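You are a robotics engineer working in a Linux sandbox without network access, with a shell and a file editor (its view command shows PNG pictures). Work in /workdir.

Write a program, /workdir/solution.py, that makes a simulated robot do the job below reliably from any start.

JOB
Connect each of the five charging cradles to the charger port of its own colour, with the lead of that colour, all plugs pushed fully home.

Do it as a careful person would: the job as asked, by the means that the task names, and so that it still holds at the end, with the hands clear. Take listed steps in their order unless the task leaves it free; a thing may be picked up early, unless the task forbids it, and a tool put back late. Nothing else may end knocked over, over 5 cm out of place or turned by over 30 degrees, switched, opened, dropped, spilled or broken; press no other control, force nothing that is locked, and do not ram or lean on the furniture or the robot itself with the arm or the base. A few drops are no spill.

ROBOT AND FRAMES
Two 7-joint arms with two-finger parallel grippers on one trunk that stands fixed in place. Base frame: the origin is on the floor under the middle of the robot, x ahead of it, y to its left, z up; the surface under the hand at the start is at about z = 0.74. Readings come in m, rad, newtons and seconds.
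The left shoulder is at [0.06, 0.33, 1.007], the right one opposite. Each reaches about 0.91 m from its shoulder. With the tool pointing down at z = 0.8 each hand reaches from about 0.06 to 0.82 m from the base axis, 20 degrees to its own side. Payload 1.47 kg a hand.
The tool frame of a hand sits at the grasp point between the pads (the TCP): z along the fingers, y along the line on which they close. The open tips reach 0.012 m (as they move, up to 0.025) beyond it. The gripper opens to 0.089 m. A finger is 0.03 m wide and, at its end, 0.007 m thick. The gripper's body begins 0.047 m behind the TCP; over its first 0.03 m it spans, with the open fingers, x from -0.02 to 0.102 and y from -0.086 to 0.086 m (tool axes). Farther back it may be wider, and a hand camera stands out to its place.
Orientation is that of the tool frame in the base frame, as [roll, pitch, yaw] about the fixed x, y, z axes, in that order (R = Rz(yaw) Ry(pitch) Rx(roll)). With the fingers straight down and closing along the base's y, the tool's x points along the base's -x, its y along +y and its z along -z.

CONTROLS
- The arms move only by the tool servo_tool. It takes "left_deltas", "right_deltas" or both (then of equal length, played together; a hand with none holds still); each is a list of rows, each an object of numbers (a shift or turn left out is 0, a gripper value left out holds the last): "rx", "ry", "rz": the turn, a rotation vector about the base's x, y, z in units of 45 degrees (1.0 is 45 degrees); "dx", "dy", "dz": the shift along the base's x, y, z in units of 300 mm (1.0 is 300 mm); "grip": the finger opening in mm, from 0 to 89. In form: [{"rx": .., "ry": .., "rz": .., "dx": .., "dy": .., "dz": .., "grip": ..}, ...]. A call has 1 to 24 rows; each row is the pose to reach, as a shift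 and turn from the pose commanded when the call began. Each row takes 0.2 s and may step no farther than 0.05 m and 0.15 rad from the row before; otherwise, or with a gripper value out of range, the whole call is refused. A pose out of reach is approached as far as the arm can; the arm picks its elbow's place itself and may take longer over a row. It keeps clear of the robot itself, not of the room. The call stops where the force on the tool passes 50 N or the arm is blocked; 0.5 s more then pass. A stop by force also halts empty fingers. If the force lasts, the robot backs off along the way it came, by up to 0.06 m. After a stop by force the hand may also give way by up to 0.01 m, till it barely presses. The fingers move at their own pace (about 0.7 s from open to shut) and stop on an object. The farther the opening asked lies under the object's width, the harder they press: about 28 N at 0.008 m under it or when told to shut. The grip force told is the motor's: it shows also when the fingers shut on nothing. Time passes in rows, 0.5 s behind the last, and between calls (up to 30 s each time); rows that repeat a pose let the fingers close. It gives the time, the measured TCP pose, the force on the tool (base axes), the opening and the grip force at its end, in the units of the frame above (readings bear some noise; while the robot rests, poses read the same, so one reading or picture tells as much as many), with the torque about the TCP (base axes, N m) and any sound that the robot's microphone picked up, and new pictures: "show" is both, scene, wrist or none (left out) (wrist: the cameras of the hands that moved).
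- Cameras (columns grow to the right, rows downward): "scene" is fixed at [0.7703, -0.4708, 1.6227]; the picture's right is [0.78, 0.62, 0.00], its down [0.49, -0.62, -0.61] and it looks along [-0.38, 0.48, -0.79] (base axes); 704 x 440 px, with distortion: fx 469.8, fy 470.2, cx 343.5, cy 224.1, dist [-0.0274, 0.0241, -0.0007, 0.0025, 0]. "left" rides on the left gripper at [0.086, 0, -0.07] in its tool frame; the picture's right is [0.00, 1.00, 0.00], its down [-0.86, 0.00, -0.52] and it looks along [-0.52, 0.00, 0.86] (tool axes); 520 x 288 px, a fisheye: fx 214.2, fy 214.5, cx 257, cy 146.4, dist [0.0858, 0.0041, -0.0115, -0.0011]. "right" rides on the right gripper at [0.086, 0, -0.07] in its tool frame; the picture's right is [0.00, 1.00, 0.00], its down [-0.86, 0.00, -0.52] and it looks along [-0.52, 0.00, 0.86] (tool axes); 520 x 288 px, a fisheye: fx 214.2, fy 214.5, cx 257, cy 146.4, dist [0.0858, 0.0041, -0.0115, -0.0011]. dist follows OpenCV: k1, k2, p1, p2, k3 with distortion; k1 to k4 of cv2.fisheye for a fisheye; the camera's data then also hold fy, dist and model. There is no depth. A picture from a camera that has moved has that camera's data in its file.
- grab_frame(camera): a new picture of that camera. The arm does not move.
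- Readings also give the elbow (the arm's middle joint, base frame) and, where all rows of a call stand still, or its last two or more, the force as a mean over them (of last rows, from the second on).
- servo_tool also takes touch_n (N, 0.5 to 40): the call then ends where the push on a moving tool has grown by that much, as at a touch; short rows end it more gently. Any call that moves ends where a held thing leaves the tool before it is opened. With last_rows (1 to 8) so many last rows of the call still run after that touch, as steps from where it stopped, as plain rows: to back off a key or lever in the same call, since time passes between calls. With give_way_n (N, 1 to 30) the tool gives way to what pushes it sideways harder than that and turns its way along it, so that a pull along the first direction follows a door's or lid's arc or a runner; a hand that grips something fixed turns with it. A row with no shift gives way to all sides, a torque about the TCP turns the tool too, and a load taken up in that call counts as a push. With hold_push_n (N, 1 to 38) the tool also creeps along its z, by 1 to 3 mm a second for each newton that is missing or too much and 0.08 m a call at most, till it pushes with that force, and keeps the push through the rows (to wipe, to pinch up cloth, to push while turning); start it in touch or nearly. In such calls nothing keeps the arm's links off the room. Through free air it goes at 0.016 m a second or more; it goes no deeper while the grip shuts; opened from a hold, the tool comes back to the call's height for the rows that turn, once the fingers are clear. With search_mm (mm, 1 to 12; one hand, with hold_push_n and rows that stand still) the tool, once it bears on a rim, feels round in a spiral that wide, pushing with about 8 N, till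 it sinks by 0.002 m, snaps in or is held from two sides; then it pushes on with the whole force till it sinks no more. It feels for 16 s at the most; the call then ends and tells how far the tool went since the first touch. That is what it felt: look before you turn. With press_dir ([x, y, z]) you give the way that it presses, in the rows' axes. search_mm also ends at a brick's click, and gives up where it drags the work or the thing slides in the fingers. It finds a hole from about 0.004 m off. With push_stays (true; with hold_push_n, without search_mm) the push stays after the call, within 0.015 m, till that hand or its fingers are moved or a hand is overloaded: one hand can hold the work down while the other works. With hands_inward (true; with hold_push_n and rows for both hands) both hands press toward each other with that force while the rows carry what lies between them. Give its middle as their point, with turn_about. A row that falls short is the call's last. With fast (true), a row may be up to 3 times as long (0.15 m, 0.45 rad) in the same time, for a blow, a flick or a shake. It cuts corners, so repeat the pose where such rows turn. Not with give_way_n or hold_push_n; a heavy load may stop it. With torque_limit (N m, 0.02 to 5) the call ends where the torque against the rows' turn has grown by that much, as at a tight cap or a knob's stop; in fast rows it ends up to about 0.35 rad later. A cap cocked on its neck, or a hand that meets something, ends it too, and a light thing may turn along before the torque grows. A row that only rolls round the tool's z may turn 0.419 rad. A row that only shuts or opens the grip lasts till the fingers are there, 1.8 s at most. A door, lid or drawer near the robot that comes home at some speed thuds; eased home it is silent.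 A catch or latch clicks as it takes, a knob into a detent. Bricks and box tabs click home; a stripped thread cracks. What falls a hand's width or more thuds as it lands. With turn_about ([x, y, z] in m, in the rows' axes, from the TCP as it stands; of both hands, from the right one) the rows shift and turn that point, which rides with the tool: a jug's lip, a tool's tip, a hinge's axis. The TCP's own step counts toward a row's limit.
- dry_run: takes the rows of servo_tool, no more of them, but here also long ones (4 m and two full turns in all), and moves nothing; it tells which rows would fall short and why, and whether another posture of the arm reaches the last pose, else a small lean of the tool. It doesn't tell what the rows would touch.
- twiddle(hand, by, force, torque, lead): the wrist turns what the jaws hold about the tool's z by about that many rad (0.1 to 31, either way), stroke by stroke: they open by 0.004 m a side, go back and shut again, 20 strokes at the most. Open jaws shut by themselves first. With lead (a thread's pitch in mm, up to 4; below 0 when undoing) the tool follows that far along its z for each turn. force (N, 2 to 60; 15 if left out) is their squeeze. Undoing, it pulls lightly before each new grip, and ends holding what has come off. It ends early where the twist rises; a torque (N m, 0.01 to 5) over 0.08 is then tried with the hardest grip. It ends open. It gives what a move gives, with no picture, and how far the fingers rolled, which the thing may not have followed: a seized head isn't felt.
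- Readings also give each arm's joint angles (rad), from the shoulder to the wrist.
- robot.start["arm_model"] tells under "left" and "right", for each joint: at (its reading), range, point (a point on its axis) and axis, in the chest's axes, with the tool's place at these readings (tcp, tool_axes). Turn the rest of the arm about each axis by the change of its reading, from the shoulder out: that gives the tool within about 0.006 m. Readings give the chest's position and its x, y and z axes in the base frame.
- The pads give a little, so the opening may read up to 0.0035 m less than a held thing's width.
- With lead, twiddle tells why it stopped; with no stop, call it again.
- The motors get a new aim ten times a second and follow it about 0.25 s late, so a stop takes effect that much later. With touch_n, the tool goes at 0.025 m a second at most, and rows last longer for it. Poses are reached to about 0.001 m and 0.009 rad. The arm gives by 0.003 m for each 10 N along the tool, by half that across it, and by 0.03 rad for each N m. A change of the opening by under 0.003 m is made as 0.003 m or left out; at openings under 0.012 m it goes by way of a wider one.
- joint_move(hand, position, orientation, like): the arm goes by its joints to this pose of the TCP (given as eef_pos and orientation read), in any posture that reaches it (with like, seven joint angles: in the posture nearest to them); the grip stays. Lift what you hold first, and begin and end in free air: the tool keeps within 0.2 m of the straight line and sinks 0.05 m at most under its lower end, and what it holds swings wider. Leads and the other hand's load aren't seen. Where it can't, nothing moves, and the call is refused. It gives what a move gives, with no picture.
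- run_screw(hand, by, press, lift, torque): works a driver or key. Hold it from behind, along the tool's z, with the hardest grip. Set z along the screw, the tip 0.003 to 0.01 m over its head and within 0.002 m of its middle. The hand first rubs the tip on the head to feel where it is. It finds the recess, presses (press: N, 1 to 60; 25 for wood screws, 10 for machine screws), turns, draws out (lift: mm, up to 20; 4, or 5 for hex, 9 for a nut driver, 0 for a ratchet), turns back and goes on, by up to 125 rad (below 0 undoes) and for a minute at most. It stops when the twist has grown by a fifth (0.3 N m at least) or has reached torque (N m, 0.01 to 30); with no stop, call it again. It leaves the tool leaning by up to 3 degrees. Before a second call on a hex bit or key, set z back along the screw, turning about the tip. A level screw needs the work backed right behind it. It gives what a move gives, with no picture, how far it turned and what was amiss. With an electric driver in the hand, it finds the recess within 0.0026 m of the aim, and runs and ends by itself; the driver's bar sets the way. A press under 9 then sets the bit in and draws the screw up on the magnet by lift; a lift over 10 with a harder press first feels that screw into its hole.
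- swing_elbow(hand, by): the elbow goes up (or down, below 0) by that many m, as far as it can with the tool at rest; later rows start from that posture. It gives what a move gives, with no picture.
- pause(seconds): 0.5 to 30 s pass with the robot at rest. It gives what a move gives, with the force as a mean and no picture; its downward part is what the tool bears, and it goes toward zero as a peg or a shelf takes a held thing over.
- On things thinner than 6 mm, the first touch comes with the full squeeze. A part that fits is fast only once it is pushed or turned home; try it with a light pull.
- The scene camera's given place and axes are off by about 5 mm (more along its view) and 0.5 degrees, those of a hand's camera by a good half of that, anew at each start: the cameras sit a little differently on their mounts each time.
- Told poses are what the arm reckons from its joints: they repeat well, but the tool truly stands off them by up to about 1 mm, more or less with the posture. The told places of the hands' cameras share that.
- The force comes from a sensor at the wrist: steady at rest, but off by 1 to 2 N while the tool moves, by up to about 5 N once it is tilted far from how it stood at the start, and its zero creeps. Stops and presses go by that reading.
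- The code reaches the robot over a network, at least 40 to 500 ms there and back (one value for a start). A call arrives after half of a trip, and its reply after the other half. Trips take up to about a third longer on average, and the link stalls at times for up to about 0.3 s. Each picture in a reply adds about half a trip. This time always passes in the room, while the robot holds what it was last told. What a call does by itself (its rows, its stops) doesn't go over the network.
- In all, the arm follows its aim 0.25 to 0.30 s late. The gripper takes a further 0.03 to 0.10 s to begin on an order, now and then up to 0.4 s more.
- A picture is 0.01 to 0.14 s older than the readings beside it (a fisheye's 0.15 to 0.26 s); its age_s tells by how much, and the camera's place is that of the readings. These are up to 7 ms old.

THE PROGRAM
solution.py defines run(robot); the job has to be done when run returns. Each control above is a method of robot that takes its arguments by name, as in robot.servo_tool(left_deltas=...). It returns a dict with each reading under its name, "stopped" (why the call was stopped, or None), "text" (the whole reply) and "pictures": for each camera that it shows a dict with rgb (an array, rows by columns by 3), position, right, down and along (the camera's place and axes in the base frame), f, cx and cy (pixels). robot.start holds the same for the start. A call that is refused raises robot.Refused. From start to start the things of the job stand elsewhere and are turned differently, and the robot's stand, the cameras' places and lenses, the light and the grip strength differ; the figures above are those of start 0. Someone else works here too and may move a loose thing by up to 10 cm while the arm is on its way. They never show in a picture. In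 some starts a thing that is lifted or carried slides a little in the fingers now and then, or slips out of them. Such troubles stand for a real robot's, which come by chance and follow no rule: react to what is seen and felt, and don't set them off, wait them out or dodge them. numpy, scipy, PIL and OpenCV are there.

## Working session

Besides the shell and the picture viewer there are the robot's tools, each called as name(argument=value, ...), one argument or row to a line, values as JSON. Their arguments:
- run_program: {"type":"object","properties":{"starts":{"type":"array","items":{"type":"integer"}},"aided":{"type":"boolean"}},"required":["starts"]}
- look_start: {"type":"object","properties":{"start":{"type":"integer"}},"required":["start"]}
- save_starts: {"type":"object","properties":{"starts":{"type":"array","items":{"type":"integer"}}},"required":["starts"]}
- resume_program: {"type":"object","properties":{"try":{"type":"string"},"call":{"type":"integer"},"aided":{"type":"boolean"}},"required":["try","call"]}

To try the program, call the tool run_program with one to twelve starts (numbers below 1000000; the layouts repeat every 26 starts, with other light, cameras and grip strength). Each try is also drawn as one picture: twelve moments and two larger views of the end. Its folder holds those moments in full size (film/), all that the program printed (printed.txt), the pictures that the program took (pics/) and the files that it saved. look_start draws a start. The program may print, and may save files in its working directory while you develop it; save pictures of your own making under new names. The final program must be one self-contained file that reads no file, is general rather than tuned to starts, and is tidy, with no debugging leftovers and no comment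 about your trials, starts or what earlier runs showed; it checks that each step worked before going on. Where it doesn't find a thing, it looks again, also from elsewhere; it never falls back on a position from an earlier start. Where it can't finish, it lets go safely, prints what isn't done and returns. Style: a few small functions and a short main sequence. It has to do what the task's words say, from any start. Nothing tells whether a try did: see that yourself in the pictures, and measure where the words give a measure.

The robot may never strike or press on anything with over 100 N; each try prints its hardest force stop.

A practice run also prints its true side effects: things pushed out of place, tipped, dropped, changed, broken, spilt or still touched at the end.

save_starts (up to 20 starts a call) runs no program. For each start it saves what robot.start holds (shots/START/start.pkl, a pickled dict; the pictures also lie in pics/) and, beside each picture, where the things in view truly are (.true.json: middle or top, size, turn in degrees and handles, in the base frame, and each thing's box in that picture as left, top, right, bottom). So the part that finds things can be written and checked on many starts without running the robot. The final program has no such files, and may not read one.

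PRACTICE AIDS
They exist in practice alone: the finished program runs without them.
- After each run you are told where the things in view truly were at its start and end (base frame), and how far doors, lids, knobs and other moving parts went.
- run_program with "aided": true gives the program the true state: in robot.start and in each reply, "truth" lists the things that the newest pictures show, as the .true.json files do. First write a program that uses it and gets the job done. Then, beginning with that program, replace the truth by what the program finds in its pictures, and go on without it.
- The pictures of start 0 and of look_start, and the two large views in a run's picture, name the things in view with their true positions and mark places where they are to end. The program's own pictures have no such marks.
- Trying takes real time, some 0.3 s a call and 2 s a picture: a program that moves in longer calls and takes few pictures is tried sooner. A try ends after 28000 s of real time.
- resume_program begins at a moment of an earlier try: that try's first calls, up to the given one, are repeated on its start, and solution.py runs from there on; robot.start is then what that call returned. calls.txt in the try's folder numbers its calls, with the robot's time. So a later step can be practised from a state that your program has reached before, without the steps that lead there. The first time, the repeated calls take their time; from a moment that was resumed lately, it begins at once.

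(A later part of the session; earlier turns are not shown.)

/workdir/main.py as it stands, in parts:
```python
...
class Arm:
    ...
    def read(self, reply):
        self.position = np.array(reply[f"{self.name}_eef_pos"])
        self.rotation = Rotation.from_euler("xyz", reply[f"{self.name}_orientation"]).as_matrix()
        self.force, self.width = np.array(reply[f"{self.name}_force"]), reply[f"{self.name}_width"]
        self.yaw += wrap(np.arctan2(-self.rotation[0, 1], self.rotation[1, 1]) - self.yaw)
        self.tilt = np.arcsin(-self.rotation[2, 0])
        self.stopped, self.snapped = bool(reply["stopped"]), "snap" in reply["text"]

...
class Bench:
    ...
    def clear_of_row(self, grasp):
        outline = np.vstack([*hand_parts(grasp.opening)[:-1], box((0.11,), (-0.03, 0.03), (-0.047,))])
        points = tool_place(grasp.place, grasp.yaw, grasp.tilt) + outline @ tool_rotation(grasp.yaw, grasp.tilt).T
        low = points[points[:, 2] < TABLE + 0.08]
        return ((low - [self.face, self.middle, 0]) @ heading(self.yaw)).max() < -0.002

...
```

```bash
        before = arm.position
        arm.shift(0.003 * ahead, pace=0.0015)
        snapped, load, advance = arm.snapped, (idle - arm.force) @ ahead, (arm.position - before) @ ahead
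        steps.append((round(load, 1), round(1000 * advance, 1), snapped))
    if snapped:
        arm.shift(0.0015 * ahead)
    travel = (arm.position - start) @ ahead
    log("push", snapped, round(1000 * travel, 1), steps, "F", arm.force - idle, "end", arm.position)
    arm.shift(-max((idle - arm.force) @ ahead - 1, 0) / ARM_STIFFNESS * ahead, pace=0.004)
    return snapped, travel


def insert(bench, grasp, name):
    """Takes the held plug to its socket and pushes it home; tells whether it snapped in."""
    arm, yaw, tilt, ahead = grasp.arm, bench.yaw, grasp.tilt, heading(bench.yaw)
    before = arm.sockets[name] - (BARREL + 0.007) * ahead
    arrived = carry(bench, grasp, before - 0.04 * ahead, yaw, tilt) and arm.go_with(before, yaw, tilt, touch_n=TUG)
    for aside, up in AIM_OFFSETS if arrived else ():
        arm.settle_at(tool_place(before + aside * heading(yaw + np.pi / 2) + up * UP, yaw, tilt), yaw, tilt)
        log("aim", name, aside, up, held=grasp, picture=True)
        if not holds(grasp):
            break
        snapped, travel = push(arm, ahead)
        if not snapped and travel > 0.005:
            arm.grip(OPENING - 0.004)
            arm.shift(-0.004 * ahead)
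            arm.grip(0)
            snapped, _ = push(arm, ahead)
        if snapped:
            let_go(arm)
            return True
        arm.go_with(before, yaw, tilt, pace=0.005)
    drop_here(bench, grasp)
    return False


def connect(bench, colour):
    """Plugs in both ends of one lead."""
    for _ in range(10):
        empty = {name: point for name, point in bench.sockets.items() if name[0] == colour and name not in bench.filled}
        plugs = bench.loose_plugs(colour, len(empty)) if empty else []
        if not plugs:
            return
        plug, name, aim, slack = next_move(plugs, empty)
        log("MOVE", name, show(plug), round(aim, 3), slack)
        seen = inspect(bench, colour, plug, name, aim)
        for grasp, direct in choose_grasps(bench, seen[0], colour, seen[1], name, aim, slack) if seen else ():
            if pick(bench, grasp):
                if not direct:
                    shift_plug(bench, grasp, name, aim)
                elif insert(bench, grasp, name):
                    bench.filled.add(name)
                break


def run(robot):
    bench = Bench(robot)
    bench.survey()
    for arm in bench.arms:
        bench.measure_sockets(arm)
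    for colour in ("green", "black", "red", "blue", "yellow") * 2:
        connect(bench, colour)
    for arm in bench.arms:
        bench.look_from(arm, [0.42, 0.25 * arm.side, 1.0], 0)
    for name in itertools.product(COLOURS, KINDS):
        if name not in bench.filled:
            print("not done: the %s %s is not plugged in" % name)
E
cat > tools/dev.py <<'E'


# ================================================================ DEV ONLY
import time as _time
_S = dict(truth=[], clock=0, t0=_time.time(), n=0, calls=0)
np.set_printoptions(suppress=True, linewidth=250, legacy="1.25")
_lines = []


def show(p):
    return "(%.4f %.4f %.0fd q%.2f)" % (*p.place[:2], np.degrees(p.yaw), p.quality)


def _true_plugs(colour=None):
    out = []
    for t in _S["truth"] or []:
        if t["name"].endswith("plug") and (colour is None or t["name"].startswith(colour)):
            y = np.radians(t["yaw"] + 90)
            out.append((np.array(t["centre"]) + 0.013 * heading(y), y, t["tilt"], t["name"]))
    return out


def log(*words, quiet=False, truth=None, held=None, picture=False):
    words = list(words)
    if held is not None and _S["aided"]:
        arm = held.arm
        _S["robot"].grab_frame(camera=arm.name)
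        exp = arm.position - tool_place(np.zeros(3), arm.yaw, arm.tilt)
        ps = _true_plugs()
        if ps:
            p = min(ps, key=lambda p: distance(p[0], exp))
            words += ["| INHAND", (1000 * (p[0] - exp) @ about_z(arm.yaw)).round(1), "dyaw %.0f tilt %.0f" % (np.degrees(wrap(p[1] - arm.yaw)), p[2]), p[0].round(4)]
    if truth and _S["aided"]:
        words += ["| TRUE"] + ["(%.4f %.4f %.3f %.0fd t%.0f)" % (*p[0], np.degrees(wrap(p[1])), p[2]) for p in _true_plugs(truth)]
    line = "%6.1f #%d %s" % (_S["clock"], _S["calls"], " ".join(map(str, words)))
    with open("log.txt", "a") as f:
        f.write(line + "\n")


class _Spy:
    def __init__(self, robot):
        self._r, self.start, self.Refused = robot, robot.start, robot.Refused

    def __getattr__(self, name):
        def call(**kw):
            r = getattr(self._r, name)(**kw)
            _S["calls"] += 1
            _S["clock"] = r.get("clock", _S["clock"])
            if r.get("truth") is not None:
                _S["truth"] = r["truth"]
            if r.get("stopped") and not ("touch_n" in kw and kw["touch_n"] == 2.5):
                log("  STOP", r["stopped"])
            for l in r["text"].split("\n"):
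                if l.startswith("heard") and "snap" not in l:
                    log("  ", l)
            return r
        return call


_look = Arm.look
def _spy_look(self):
    import pickle, os
    shot = self.photograph()
    os.makedirs("shots", exist_ok=True)
    pickle.dump((self.name, self.camera.place, self.camera.axes, tuple(shot[:3]) + (np.uint8(shot.rgb),), _S["truth"]), open("shot%04d.pkl" % _S["calls"], "wb"))
    return View(self.camera, shot)
Arm.look = _spy_look

_run = run
def run(robot):
    import pickle, traceback
    spy = _Spy(robot)
    _S.update(robot=spy, aided="truth" in robot.start)
    pickle.dump(robot.start, open("start.pkl", "wb"))
    try:
        _run(spy)
    except Exception:
        log(traceback.format_exc())
        print(traceback.format_exc())
    print("clock %.0f wall %.0f calls %d" % (_S["clock"], _time.time() - _S["t0"], _S["calls"]))
E
cat > build.sh <<'E'
#!/bin/bash
cd /workdir; cat main.py tools/dev.py > solution.py; python -c "import solution"
E
chmod +x build.sh; ./build.sh; python - <<'E'
import sys,pickle,time; sys.path.insert(0,'/workdir'); sys.path.insert(0,'/workdir/tools')
import solution as m, numpy as np
from scipy.spatial.transform import Rotation
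m.log=lambda *a,**k:None
from t1 import ROW,OFF
from colstat import truth
class Fake: pass
for s in (0,2,7):
    S=pickle.load(open(f'runs/007_start{s}/survey.pkl','rb')); rb=Fake(); rb.start=pickle.load(open(f'shots/{s}/start.pkl','rb'))
    V=[];W=[]
    for h in ('left','right'):
        a=m.Arm(rb,h); sh=[]
        for r in S: a.read(r); sh.append(m.Shot(a.position,a.rotation,a.width,np.float32(r['pictures'][h]['rgb'])))
        a.camera.calibrate([[sh[0],sh[3]],sh[1:3]])
        V+=[m.View(a.camera,x) for x in sh[:2]]; W+=[m.View(a.camera,sh[3])]
    t=time.time(); B,yaw=m.onto_line(m.find_faces(V)); print(time.time()-t)
    print('yaw %.1f'%np.degrees(yaw),' '.join(f"{1000*(B[k][0]-ROW[s][0]):+.0f},{1000*(B[k][1]-ROW[s][1]-OFF[k]):+.0f}" for k in OFF))
    for c in m.COLOURS:
        t=time.time(); print(c,[m.show(p) for p in m.distinct(sum([m.find_plugs(v,c,(ROW[s][0]-.32,ROW[s][0]-.008),v.position[1]+np.array([-.3,.3])) for v in W],[]))],round(time.time()-t,1))
E
```

```text
1.550973892211914
yaw 0.5 +7,-1 +6,+0 +4,+0 +3,+1 +2,-4 +6,+0 +5,+0 +5,+0 +5,+0 +5,+0
red ['(0.4900 0.1369 -34d q0.95)', '(0.5176 0.1755 -34d q0.93)'] 0.9
green ['(0.5515 0.0788 -22d q0.93)', '(0.5722 0.1217 -19d q0.91)'] 1.6
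blue ['(0.5607 -0.2166 23d q0.89)', '(0.5809 -0.2601 23d q0.88)'] 1.0
yellow ['(0.5017 0.3522 34d q0.61)', '(0.4811 0.3969 37d q0.54)'] 0.5
black ['(0.5995 0.0125 -31d q0.84)', '(0.5742 -0.0276 -31d q0.83)'] 1.7
1.629837989807129
yaw 0.0 +3,-1 +3,-2 +3,+0 +3,+1 +3,-2 +3,+0 +3,+0 +3,+0 +3,+0 +3,+0
red ['(0.6870 0.1766 0d q0.71)', '(0.6880 0.2256 0d q0.62)'] 0.3
green ['(0.6202 0.0692 10d q0.87)', '(0.6115 0.0313 14d q0.66)'] 0.8
blue ['(0.6255 -0.2505 24d q0.87)', '(0.6449 -0.2942 23d q0.85)'] 0.3
yellow ['(0.6233 0.4222 11d q0.54)'] 0.4
black ['(0.5916 -0.1231 -28d q0.88)', '(0.6309 -0.0880 -33d q0.88)'] 2.0
1.4991891384124756
yaw -0.4 -2,+1 -2,+0 +1,+2 +1,-1 +2,+0 -1,+0 -1,-2 -0,+0 -0,-2 +0,-2
red ['(0.6623 0.0450 -13d q0.88)', '(0.6456 -0.0014 -9d q0.68)'] 0.9
green ['(0.6168 -0.1902 -33d q0.86)', '(0.6439 -0.1496 -31d q0.77)'] 0.5
blue ['(0.6301 -0.3707 -17d q0.82)', '(0.6420 -0.3243 -18d q0.81)'] 0.9
yellow ['(0.5180 0.2007 0d q0.69)', '(0.5220 0.1527 0d q0.65)'] 0.4
black ['(0.6396 -0.2821 -7d q0.84)', '(0.6510 -0.2343 0d q0.63)'] 1.2
```

```bash
cd /workdir; ./build.sh; wc -l main.py solution.py; ls runs | tail -3
```

```text
  760 main.py
  840 solution.py
 1600 total
007_start6
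007_start7
007_start8
```

run_program(
  starts=[0],
  aided=true,
)

```text
start 0: the program ran to its end; ended at 112 s after 92 calls; force stops 0; side effects: none; picture: runs/008_start0/film.png
truly, at the start (base frame, m): red lead middle [0.391, 0.233, 0.744]; red plug middle [0.507, 0.182, 0.746], turned -125.0 degrees; red plug middle [0.478, 0.143, 0.746], turned -124.0 degrees; blue lead middle [0.447, -0.294, 0.742]; blue plug middle [0.549, -0.221, 0.746], turned -65.0 degrees; blue plug middle [0.569, -0.265, 0.746], turned -65.0 degrees; green lead middle [0.435, 0.146, 0.743]; green plug middle [0.56, 0.125, 0.746], turned -109.0 degrees; green plug middle [0.54, 0.083, 0.746], turned -112.0 degrees; yellow lead middle [0.372, 0.307, 0.743]; yellow plug middle [0.472, 0.385, 0.746], turned -62.0 degrees; yellow plug middle [0.492, 0.341, 0.746], turned -65.0 degrees; black lead middle [0.474, 0.069, 0.743]; black plug middle [0.589, 0.021, 0.746], turned -122.0 degrees; black plug middle [0.563, -0.02, 0.746], turned -123.0 degrees; electric corkscrew middle [0.756, 0.21, 0.824], turned -90.0 degrees
truly, at the end (base frame, m): red lead middle [0.391, 0.233, 0.744]; red plug middle [0.507, 0.182, 0.746], turned -125.0 degrees; red plug middle [0.478, 0.143, 0.746], turned -124.0 degrees; blue lead middle [0.447, -0.294, 0.742]; blue plug middle [0.549, -0.221, 0.746], turned -65.0 degrees; blue plug middle [0.569, -0.265, 0.746], turned -65.0 degrees; green lead middle [0.435, 0.146, 0.743]; green plug middle [0.56, 0.125, 0.746], turned -109.0 degrees; green plug middle [0.54, 0.083, 0.746], turned -112.0 degrees; yellow lead middle [0.372, 0.307, 0.743]; yellow plug middle [0.472, 0.385, 0.746], turned -62.0 degrees; yellow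 plug middle [0.492, 0.341, 0.746], turned -65.0 degrees; black lead middle [0.474, 0.069, 0.743]; black plug middle [0.589, 0.021, 0.746], turned -122.0 degrees; black plug middle [0.563, -0.02, 0.746], turned -123.0 degrees; electric corkscrew middle [0.756, 0.21, 0.824], turned -90.0 degrees
Traceback (most recent call last):
  File "solution.py", line 836, in run
    _run(spy)
    ~~~~^^^^^
  File "solution.py", line 755, in run
    connect(bench, colour)
    ~~~~~~~^^^^^^^^^^^^^^^
  File "solution.py", line 740, in connect
    for grasp, direct in choose_grasps(bench, seen[0], colour, seen[1], name, aim, slack) if seen else ():
                         ~~~~~~~~~~~~~^^^^^^^^^^^^^^^^^^^^^^^^^^^^^^^^^^^^^^^^^^^^^^^^^^^
  File "solution.py", line 610, in choose_grasps
    cords = [bench.shifting_grasp(*point, aim) for point in trace_cord(view, colour, plug)]
             ~~~~~~~~~~~~~~~~~~~~^^^^^^^^^^^^^
  File "solution.py", line 539, in shifting_grasp
    options += [(flipped + askew + tilt - 0.5 * arm.side * (aim + point[1]), grasp)] * self.clear_of_row(grasp)
               ~~~~~~~~~~~~~~~~~~~~~~~~~~~~~~~~~~~~~~~~~~~~~~~~~~~~~~~~~~~~~~~~~~~~~~^~~~~~~~~~~~~~~~~~~~~~~~~~
TypeError: can't multiply sequence by non-int of type 'numpy.bool'

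clock 112 wall 61 calls 92
```

```bash
cd /workdir; cat runs/008_start0/log.txt; tail -5 runs/008_start0/calls.txt; ls runs/008_start0 runs/008_start0/pics | head -70 | tr '\n' ' '
```

```text
  14.6 #12 mount [-0.4 -2.7  0.8  0.  -0.9 -0.5]
  30.0 #24 mount [ 0.8 -1.4  4.5  0.   0.   0. ]
  30.0 #24 face ('red', 'cradle') 0.71 0.66 0.398
  30.0 #24 face ('red', 'port') 0.76 0.664 0.086
  30.0 #24 face ('green', 'cradle') 0.61 0.672 0.21
  30.0 #24 face ('green', 'port') 0.79 0.664 -0.022
  30.0 #24 face ('blue', 'cradle') 0.82 0.668 0.306
  30.0 #24 face ('blue', 'port') 0.77 0.664 0.014
  30.0 #24 face ('yellow', 'cradle') 0.85 0.664 -0.11
  30.0 #24 face ('yellow', 'port') 0.77 0.668 0.122
  30.0 #24 face ('black', 'cradle') 0.69 0.668 -0.206
  30.0 #24 face ('black', 'port') 0.59 0.664 0.05
  35.9 #27 hole red 0.98 [0.6638 0.4002 0.776 ]
  38.8 #30 hole blue 0.96 [0.6637 0.3052 0.776 ]
  42.5 #33 hole green 0.97 [0.6636 0.2102 0.776 ]
  45.3 #36 hole yellow 0.97 [0.6638 0.1224 0.776 ]
  48.0 #39 hole red 0.97 [0.6638 0.0866 0.776 ]
  51.2 #42 hole black 0.92 [0.6637 0.0502 0.776 ]
  54.7 #45 hole blue 0.97 [0.6637 0.0144 0.776 ]
  58.5 #49 hole green 0.97 [ 0.6636 -0.0216  0.776 ]
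  63.2 #53 hole yellow 0.97 [ 0.6638 -0.1098  0.776 ]
  63.2 #53 sockets left {('red', 'cradle'): [0.6637, 0.4002, 0.776], ('blue', 'cradle'): [0.6637, 0.3052, 0.776], ('green', 'cradle'): [0.6637, 0.2102, 0.776], ('yellow', 'port'): [0.6637, 0.1224, 0.776], ('red', 'port'): [0.6637, 0.0866, 0.776], ('black', 'port'): [0.6637, 0.0502, 0.776], ('blue', 'port'): [0.6637, 0.0144, 0.776], ('green', 'port'): [0.6637, -0.0216, 0.776], ('yellow', 'cradle'): [0.6637, -0.1098, 0.776]} -0.1
  72.2 #58 hole black 0.89 [ 0.6634 -0.2054  0.776 ]
  75.3 #61 hole yellow 0.97 [ 0.6635 -0.1102  0.776 ]
  79.1 #65 hole green 0.97 [ 0.6636 -0.0224  0.776 ]
  83.3 #69 hole blue 0.97 [0.6636 0.0136 0.776 ]
  86.8 #73 hole black 0.88 [0.6635 0.0498 0.776 ]
  90.2 #77 hole red 0.96 [0.6629 0.0857 0.776 ]
  94.8 #81 hole yellow 0.96 [0.6634 0.1218 0.776 ]
  94.8 #81 sockets right {('black', 'cradle'): [0.6635, -0.2054, 0.776], ('yellow', 'cradle'): [0.6635, -0.1102, 0.776], ('green', 'port'): [0.6634, -0.0224, 0.776], ('blue', 'port'): [0.6634, 0.0136, 0.776], ('black', 'port'): [0.6634, 0.0498, 0.776], ('red', 'port'): [0.6634, 0.0857, 0.776], ('yellow', 'port'): [0.6634, 0.1218, 0.776]} -0.1
 103.1 #88 plugs green ['(0.5714 0.1215 -21d q0.87)', '(0.5513 0.0779 -23d q0.82)'] | TRUE (0.5723 0.1208 0.746 -19d t90) (0.5521 0.0781 0.746 -22d t90)
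 103.1 #88 MOVE ('green', 'port') (0.5513 0.0779 -23d q0.82) 0.14 True
 111.7 #92 inspect right ['(0.5518 0.0780 -21d q0.92)', '(0.5725 0.1211 -18d q0.89)'] | TRUE (0.5723 0.1208 0.746 -19d t90) (0.5521 0.0781 0.746 -22d t90)
 111.7 #92 Traceback (most recent call last):
  File "solution.py", line 836, in run
    _run(spy)
    ~~~~^^^^^
  File "solution.py", line 755, in run
    connect(bench, colour)
    ~~~~~~~^^^^^^^^^^^^^^^
  File "solution.py", line 740, in connect
    for grasp, direct in choose_grasps(bench, seen[0], colour, seen[1], name, aim, slack) if seen else ():
                         ~~~~~~~~~~~~~^^^^^^^^^^^^^^^^^^^^^^^^^^^^^^^^^^^^^^^^^^^^^^^^^^^
  File "solution.py", line 610, in choose_grasps
    cords = [bench.shifting_grasp(*point, aim) for point in trace_cord(view, colour, plug)]
             ~~~~~~~~~~~~~~~~~~~~^^^^^^^^^^^^^
  File "solution.py", line 539, in shifting_grasp
    options += [(flipped + askew + tilt - 0.5 * arm.side * (aim + point[1]), grasp)] * self.clear_of_row(grasp)
               ~~~~~~~~~~~~~~~~~~~~~~~~~~~~~~~~~~~~~~~~~~~~~~~~~~~~~~~~~~~~~~~~~~~~~~^~~~~~~~~~~~~~~~~~~~~~~~~~
TypeError: can't multiply sequence by non-int of type 'numpy.bool'

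88 103.3 s grab_frame
89 106.0 s servo_tool
90 110.5 s servo_tool
91 111.7 s pause
92 111.9 s grab_frame
runs/008_start0: calls.txt film film.png log.txt pics printed.txt shot0027.pkl shot0030.pkl shot0033.pkl shot0036.pkl shot0039.pkl shot0042.pkl shot0045.pkl shot0049.pkl shot0053.pkl shot0058.pkl shot0061.pkl shot0065.pkl shot0069.pkl shot0073.pkl shot0077.pkl shot0081.pkl shot0085.pkl shot0088.pkl shot0092.pkl shots solution.py start.pkl  runs/008_start0/pics: 000_left.json 000_left.png 000_right.json 000_right.png 000_scene.json 000_scene.png 003_left.json 003_left.png 007_left.json 007_left.png 010_left.json 010_left.png 014_left.json 014_left.png 018_right.json 018_right.png 021_right.json 021_right.png 025_right.json 025_right.png 029_right.json 029_right.png 033_left.json 033_left.png 036_left.json 036_left.png 040_left.json 040_left.png 043_left.json 043_left.png 047_left.json 047_left.png 050_left.json 050_left.png 054_left.json 054_left.png 059_left.json 059_left.png 063_left.json 
```

```bash
cd /workdir; python - <<'E'
s=open('main.py').read()
s=s.replace('''                options += [(flipped + askew + tilt - 0.5 * arm.side * (aim + point[1]), grasp)] * self.clear_of_row(grasp)
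''','''                if self.clear_of_row(grasp):
                    options.append((flipped + askew + tilt - 0.5 * arm.side * (aim + point[1]), grasp))
''')
open('main.py','w').write(s)
s=open('tools/dev.py').read()
s=s.replace('    os.makedirs("shots", exist_ok=True)\n','')
open('tools/dev.py','w').write(s)
E
./build.sh
```

```text
(no output)
```

run_program(
  starts=[0,2],
  aided=true,
)

```text
start 0: the program ran to its end; ended at 2288 s after 1505 calls; force stops 0; side effects: none; picture: runs/009_start0/film.png
truly, at the start (base frame, m): red lead middle [0.391, 0.233, 0.744]; red plug middle [0.507, 0.182, 0.746], turned -125.0 degrees; red plug middle [0.478, 0.143, 0.746], turned -124.0 degrees; blue lead middle [0.447, -0.294, 0.742]; blue plug middle [0.549, -0.221, 0.746], turned -65.0 degrees; blue plug middle [0.569, -0.265, 0.746], turned -65.0 degrees; green lead middle [0.435, 0.146, 0.743]; green plug middle [0.56, 0.125, 0.746], turned -109.0 degrees; green plug middle [0.54, 0.083, 0.746], turned -112.0 degrees; yellow lead middle [0.372, 0.307, 0.743]; yellow plug middle [0.472, 0.385, 0.746], turned -62.0 degrees; yellow plug middle [0.492, 0.341, 0.746], turned -65.0 degrees; black lead middle [0.474, 0.069, 0.743]; black plug middle [0.589, 0.021, 0.746], turned -122.0 degrees; black plug middle [0.563, -0.02, 0.746], turned -123.0 degrees; electric corkscrew middle [0.756, 0.21, 0.824], turned -90.0 degrees
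truly, at the end (base frame, m): red lead middle [0.546, 0.207, 0.745]; red plug middle [0.576, 0.197, 0.748], turned -96.0 degrees; red plug middle [0.576, 0.152, 0.747], turned 25.0 degrees; blue lead middle [0.554, 0.158, 0.76]; blue plug middle [0.649, 0.305, 0.777], turned -90.0 degrees; blue plug middle [0.65, 0.014, 0.776], turned -90.0 degrees; green lead middle [0.418, 0.103, 0.75]; green plug middle [0.402, 0.222, 0.746], turned -162.0 degrees; green plug middle [0.435, 0.189, 0.749], turned 124.0 degrees; yellow lead middle [0.542, 0.008, 0.756]; yellow plug middle [0.65, 0.122, 0.776], turned -90.0 degrees; yellow plug middle [0.65, -0.11, 0.776], turned -90.0 degrees; black lead middle [0.547, -0.074, 0.758]; black plug middle [0.65, 0.05, 0.777], turned -90.0 degrees; black plug middle [0.65, -0.205, 0.776], turned -90.0 degrees; nutmeg grinder middle [0.756, 0.305, 0.818], turned -90.0 degrees
not done: the red port is not plugged in
not done: the green cradle is not plugged in
not done: the green port is not plugged in
clock 2288 wall 1470 calls 1505

start 2: the program ran to its end; ended at 2226 s after 1348 calls; force stops 0; side effects: none; picture: runs/009_start2/film.png
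truly, at the start (base frame, m): red lead middle [0.546, 0.199, 0.742]; red plug middle [0.669, 0.224, 0.746], turned -90.0 degrees; red plug middle [0.67, 0.176, 0.746], turned -90.0 degrees; blue lead middle [0.515, -0.33, 0.742]; blue plug middle [0.616, -0.256, 0.746], turned -65.0 degrees; blue plug middle [0.637, -0.299, 0.746], turned -65.0 degrees; green lead middle [0.485, 0.024, 0.743]; green plug middle [0.609, 0.067, 0.746], turned -79.0 degrees; green plug middle [0.601, 0.027, 0.746], turned -81.0 degrees; yellow lead middle [0.488, 0.392, 0.742]; yellow plug middle [0.612, 0.415, 0.746], turned -91.0 degrees; yellow plug middle [0.611, 0.367, 0.746], turned -91.0 degrees; black lead middle [0.504, -0.029, 0.743]; black plug middle [0.624, -0.085, 0.746], turned -122.0 degrees; black plug middle [0.583, -0.117, 0.746], turned -118.0 degrees; candle lighter middle [0.806, -0.11, 0.832], turned -90.0 degrees
truly, at the end (base frame, m): red lead middle [0.564, 0.325, 0.759]; red plug middle [0.561, 0.181, 0.746], turned -151.0 degrees; red plug middle [0.699, 0.4, 0.776], turned 14.0 degrees; blue lead middle [0.569, -0.025, 0.753]; blue plug middle [0.644, 0.039, 0.75], turned -76.0 degrees; blue plug middle [0.7, 0.014, 0.776], turned -90.0 degrees; green lead middle [0.606, 0.087, 0.753]; green plug middle [0.7, 0.21, 0.776], turned -90.0 degrees; green plug middle [0.7, -0.022, 0.776], turned -91.0 degrees; yellow lead middle [0.592, 0.002, 0.76]; yellow plug middle [0.7, 0.122, 0.776], turned -90.0 degrees; yellow plug middle [0.699, -0.11, 0.776], turned -90.0 degrees; black lead middle [0.605, -0.056, 0.755]; black plug middle [0.7, 0.05, 0.776], turned -90.0 degrees; black plug middle [0.7, -0.205, 0.776], turned -91.0 degrees; nutmeg grinder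 middle [0.806, 0.305, 0.818], turned -90.0 degrees
not done: the red port is not plugged in
not done: the blue cradle is not plugged in
clock 2225 wall 1362 calls 1348
```

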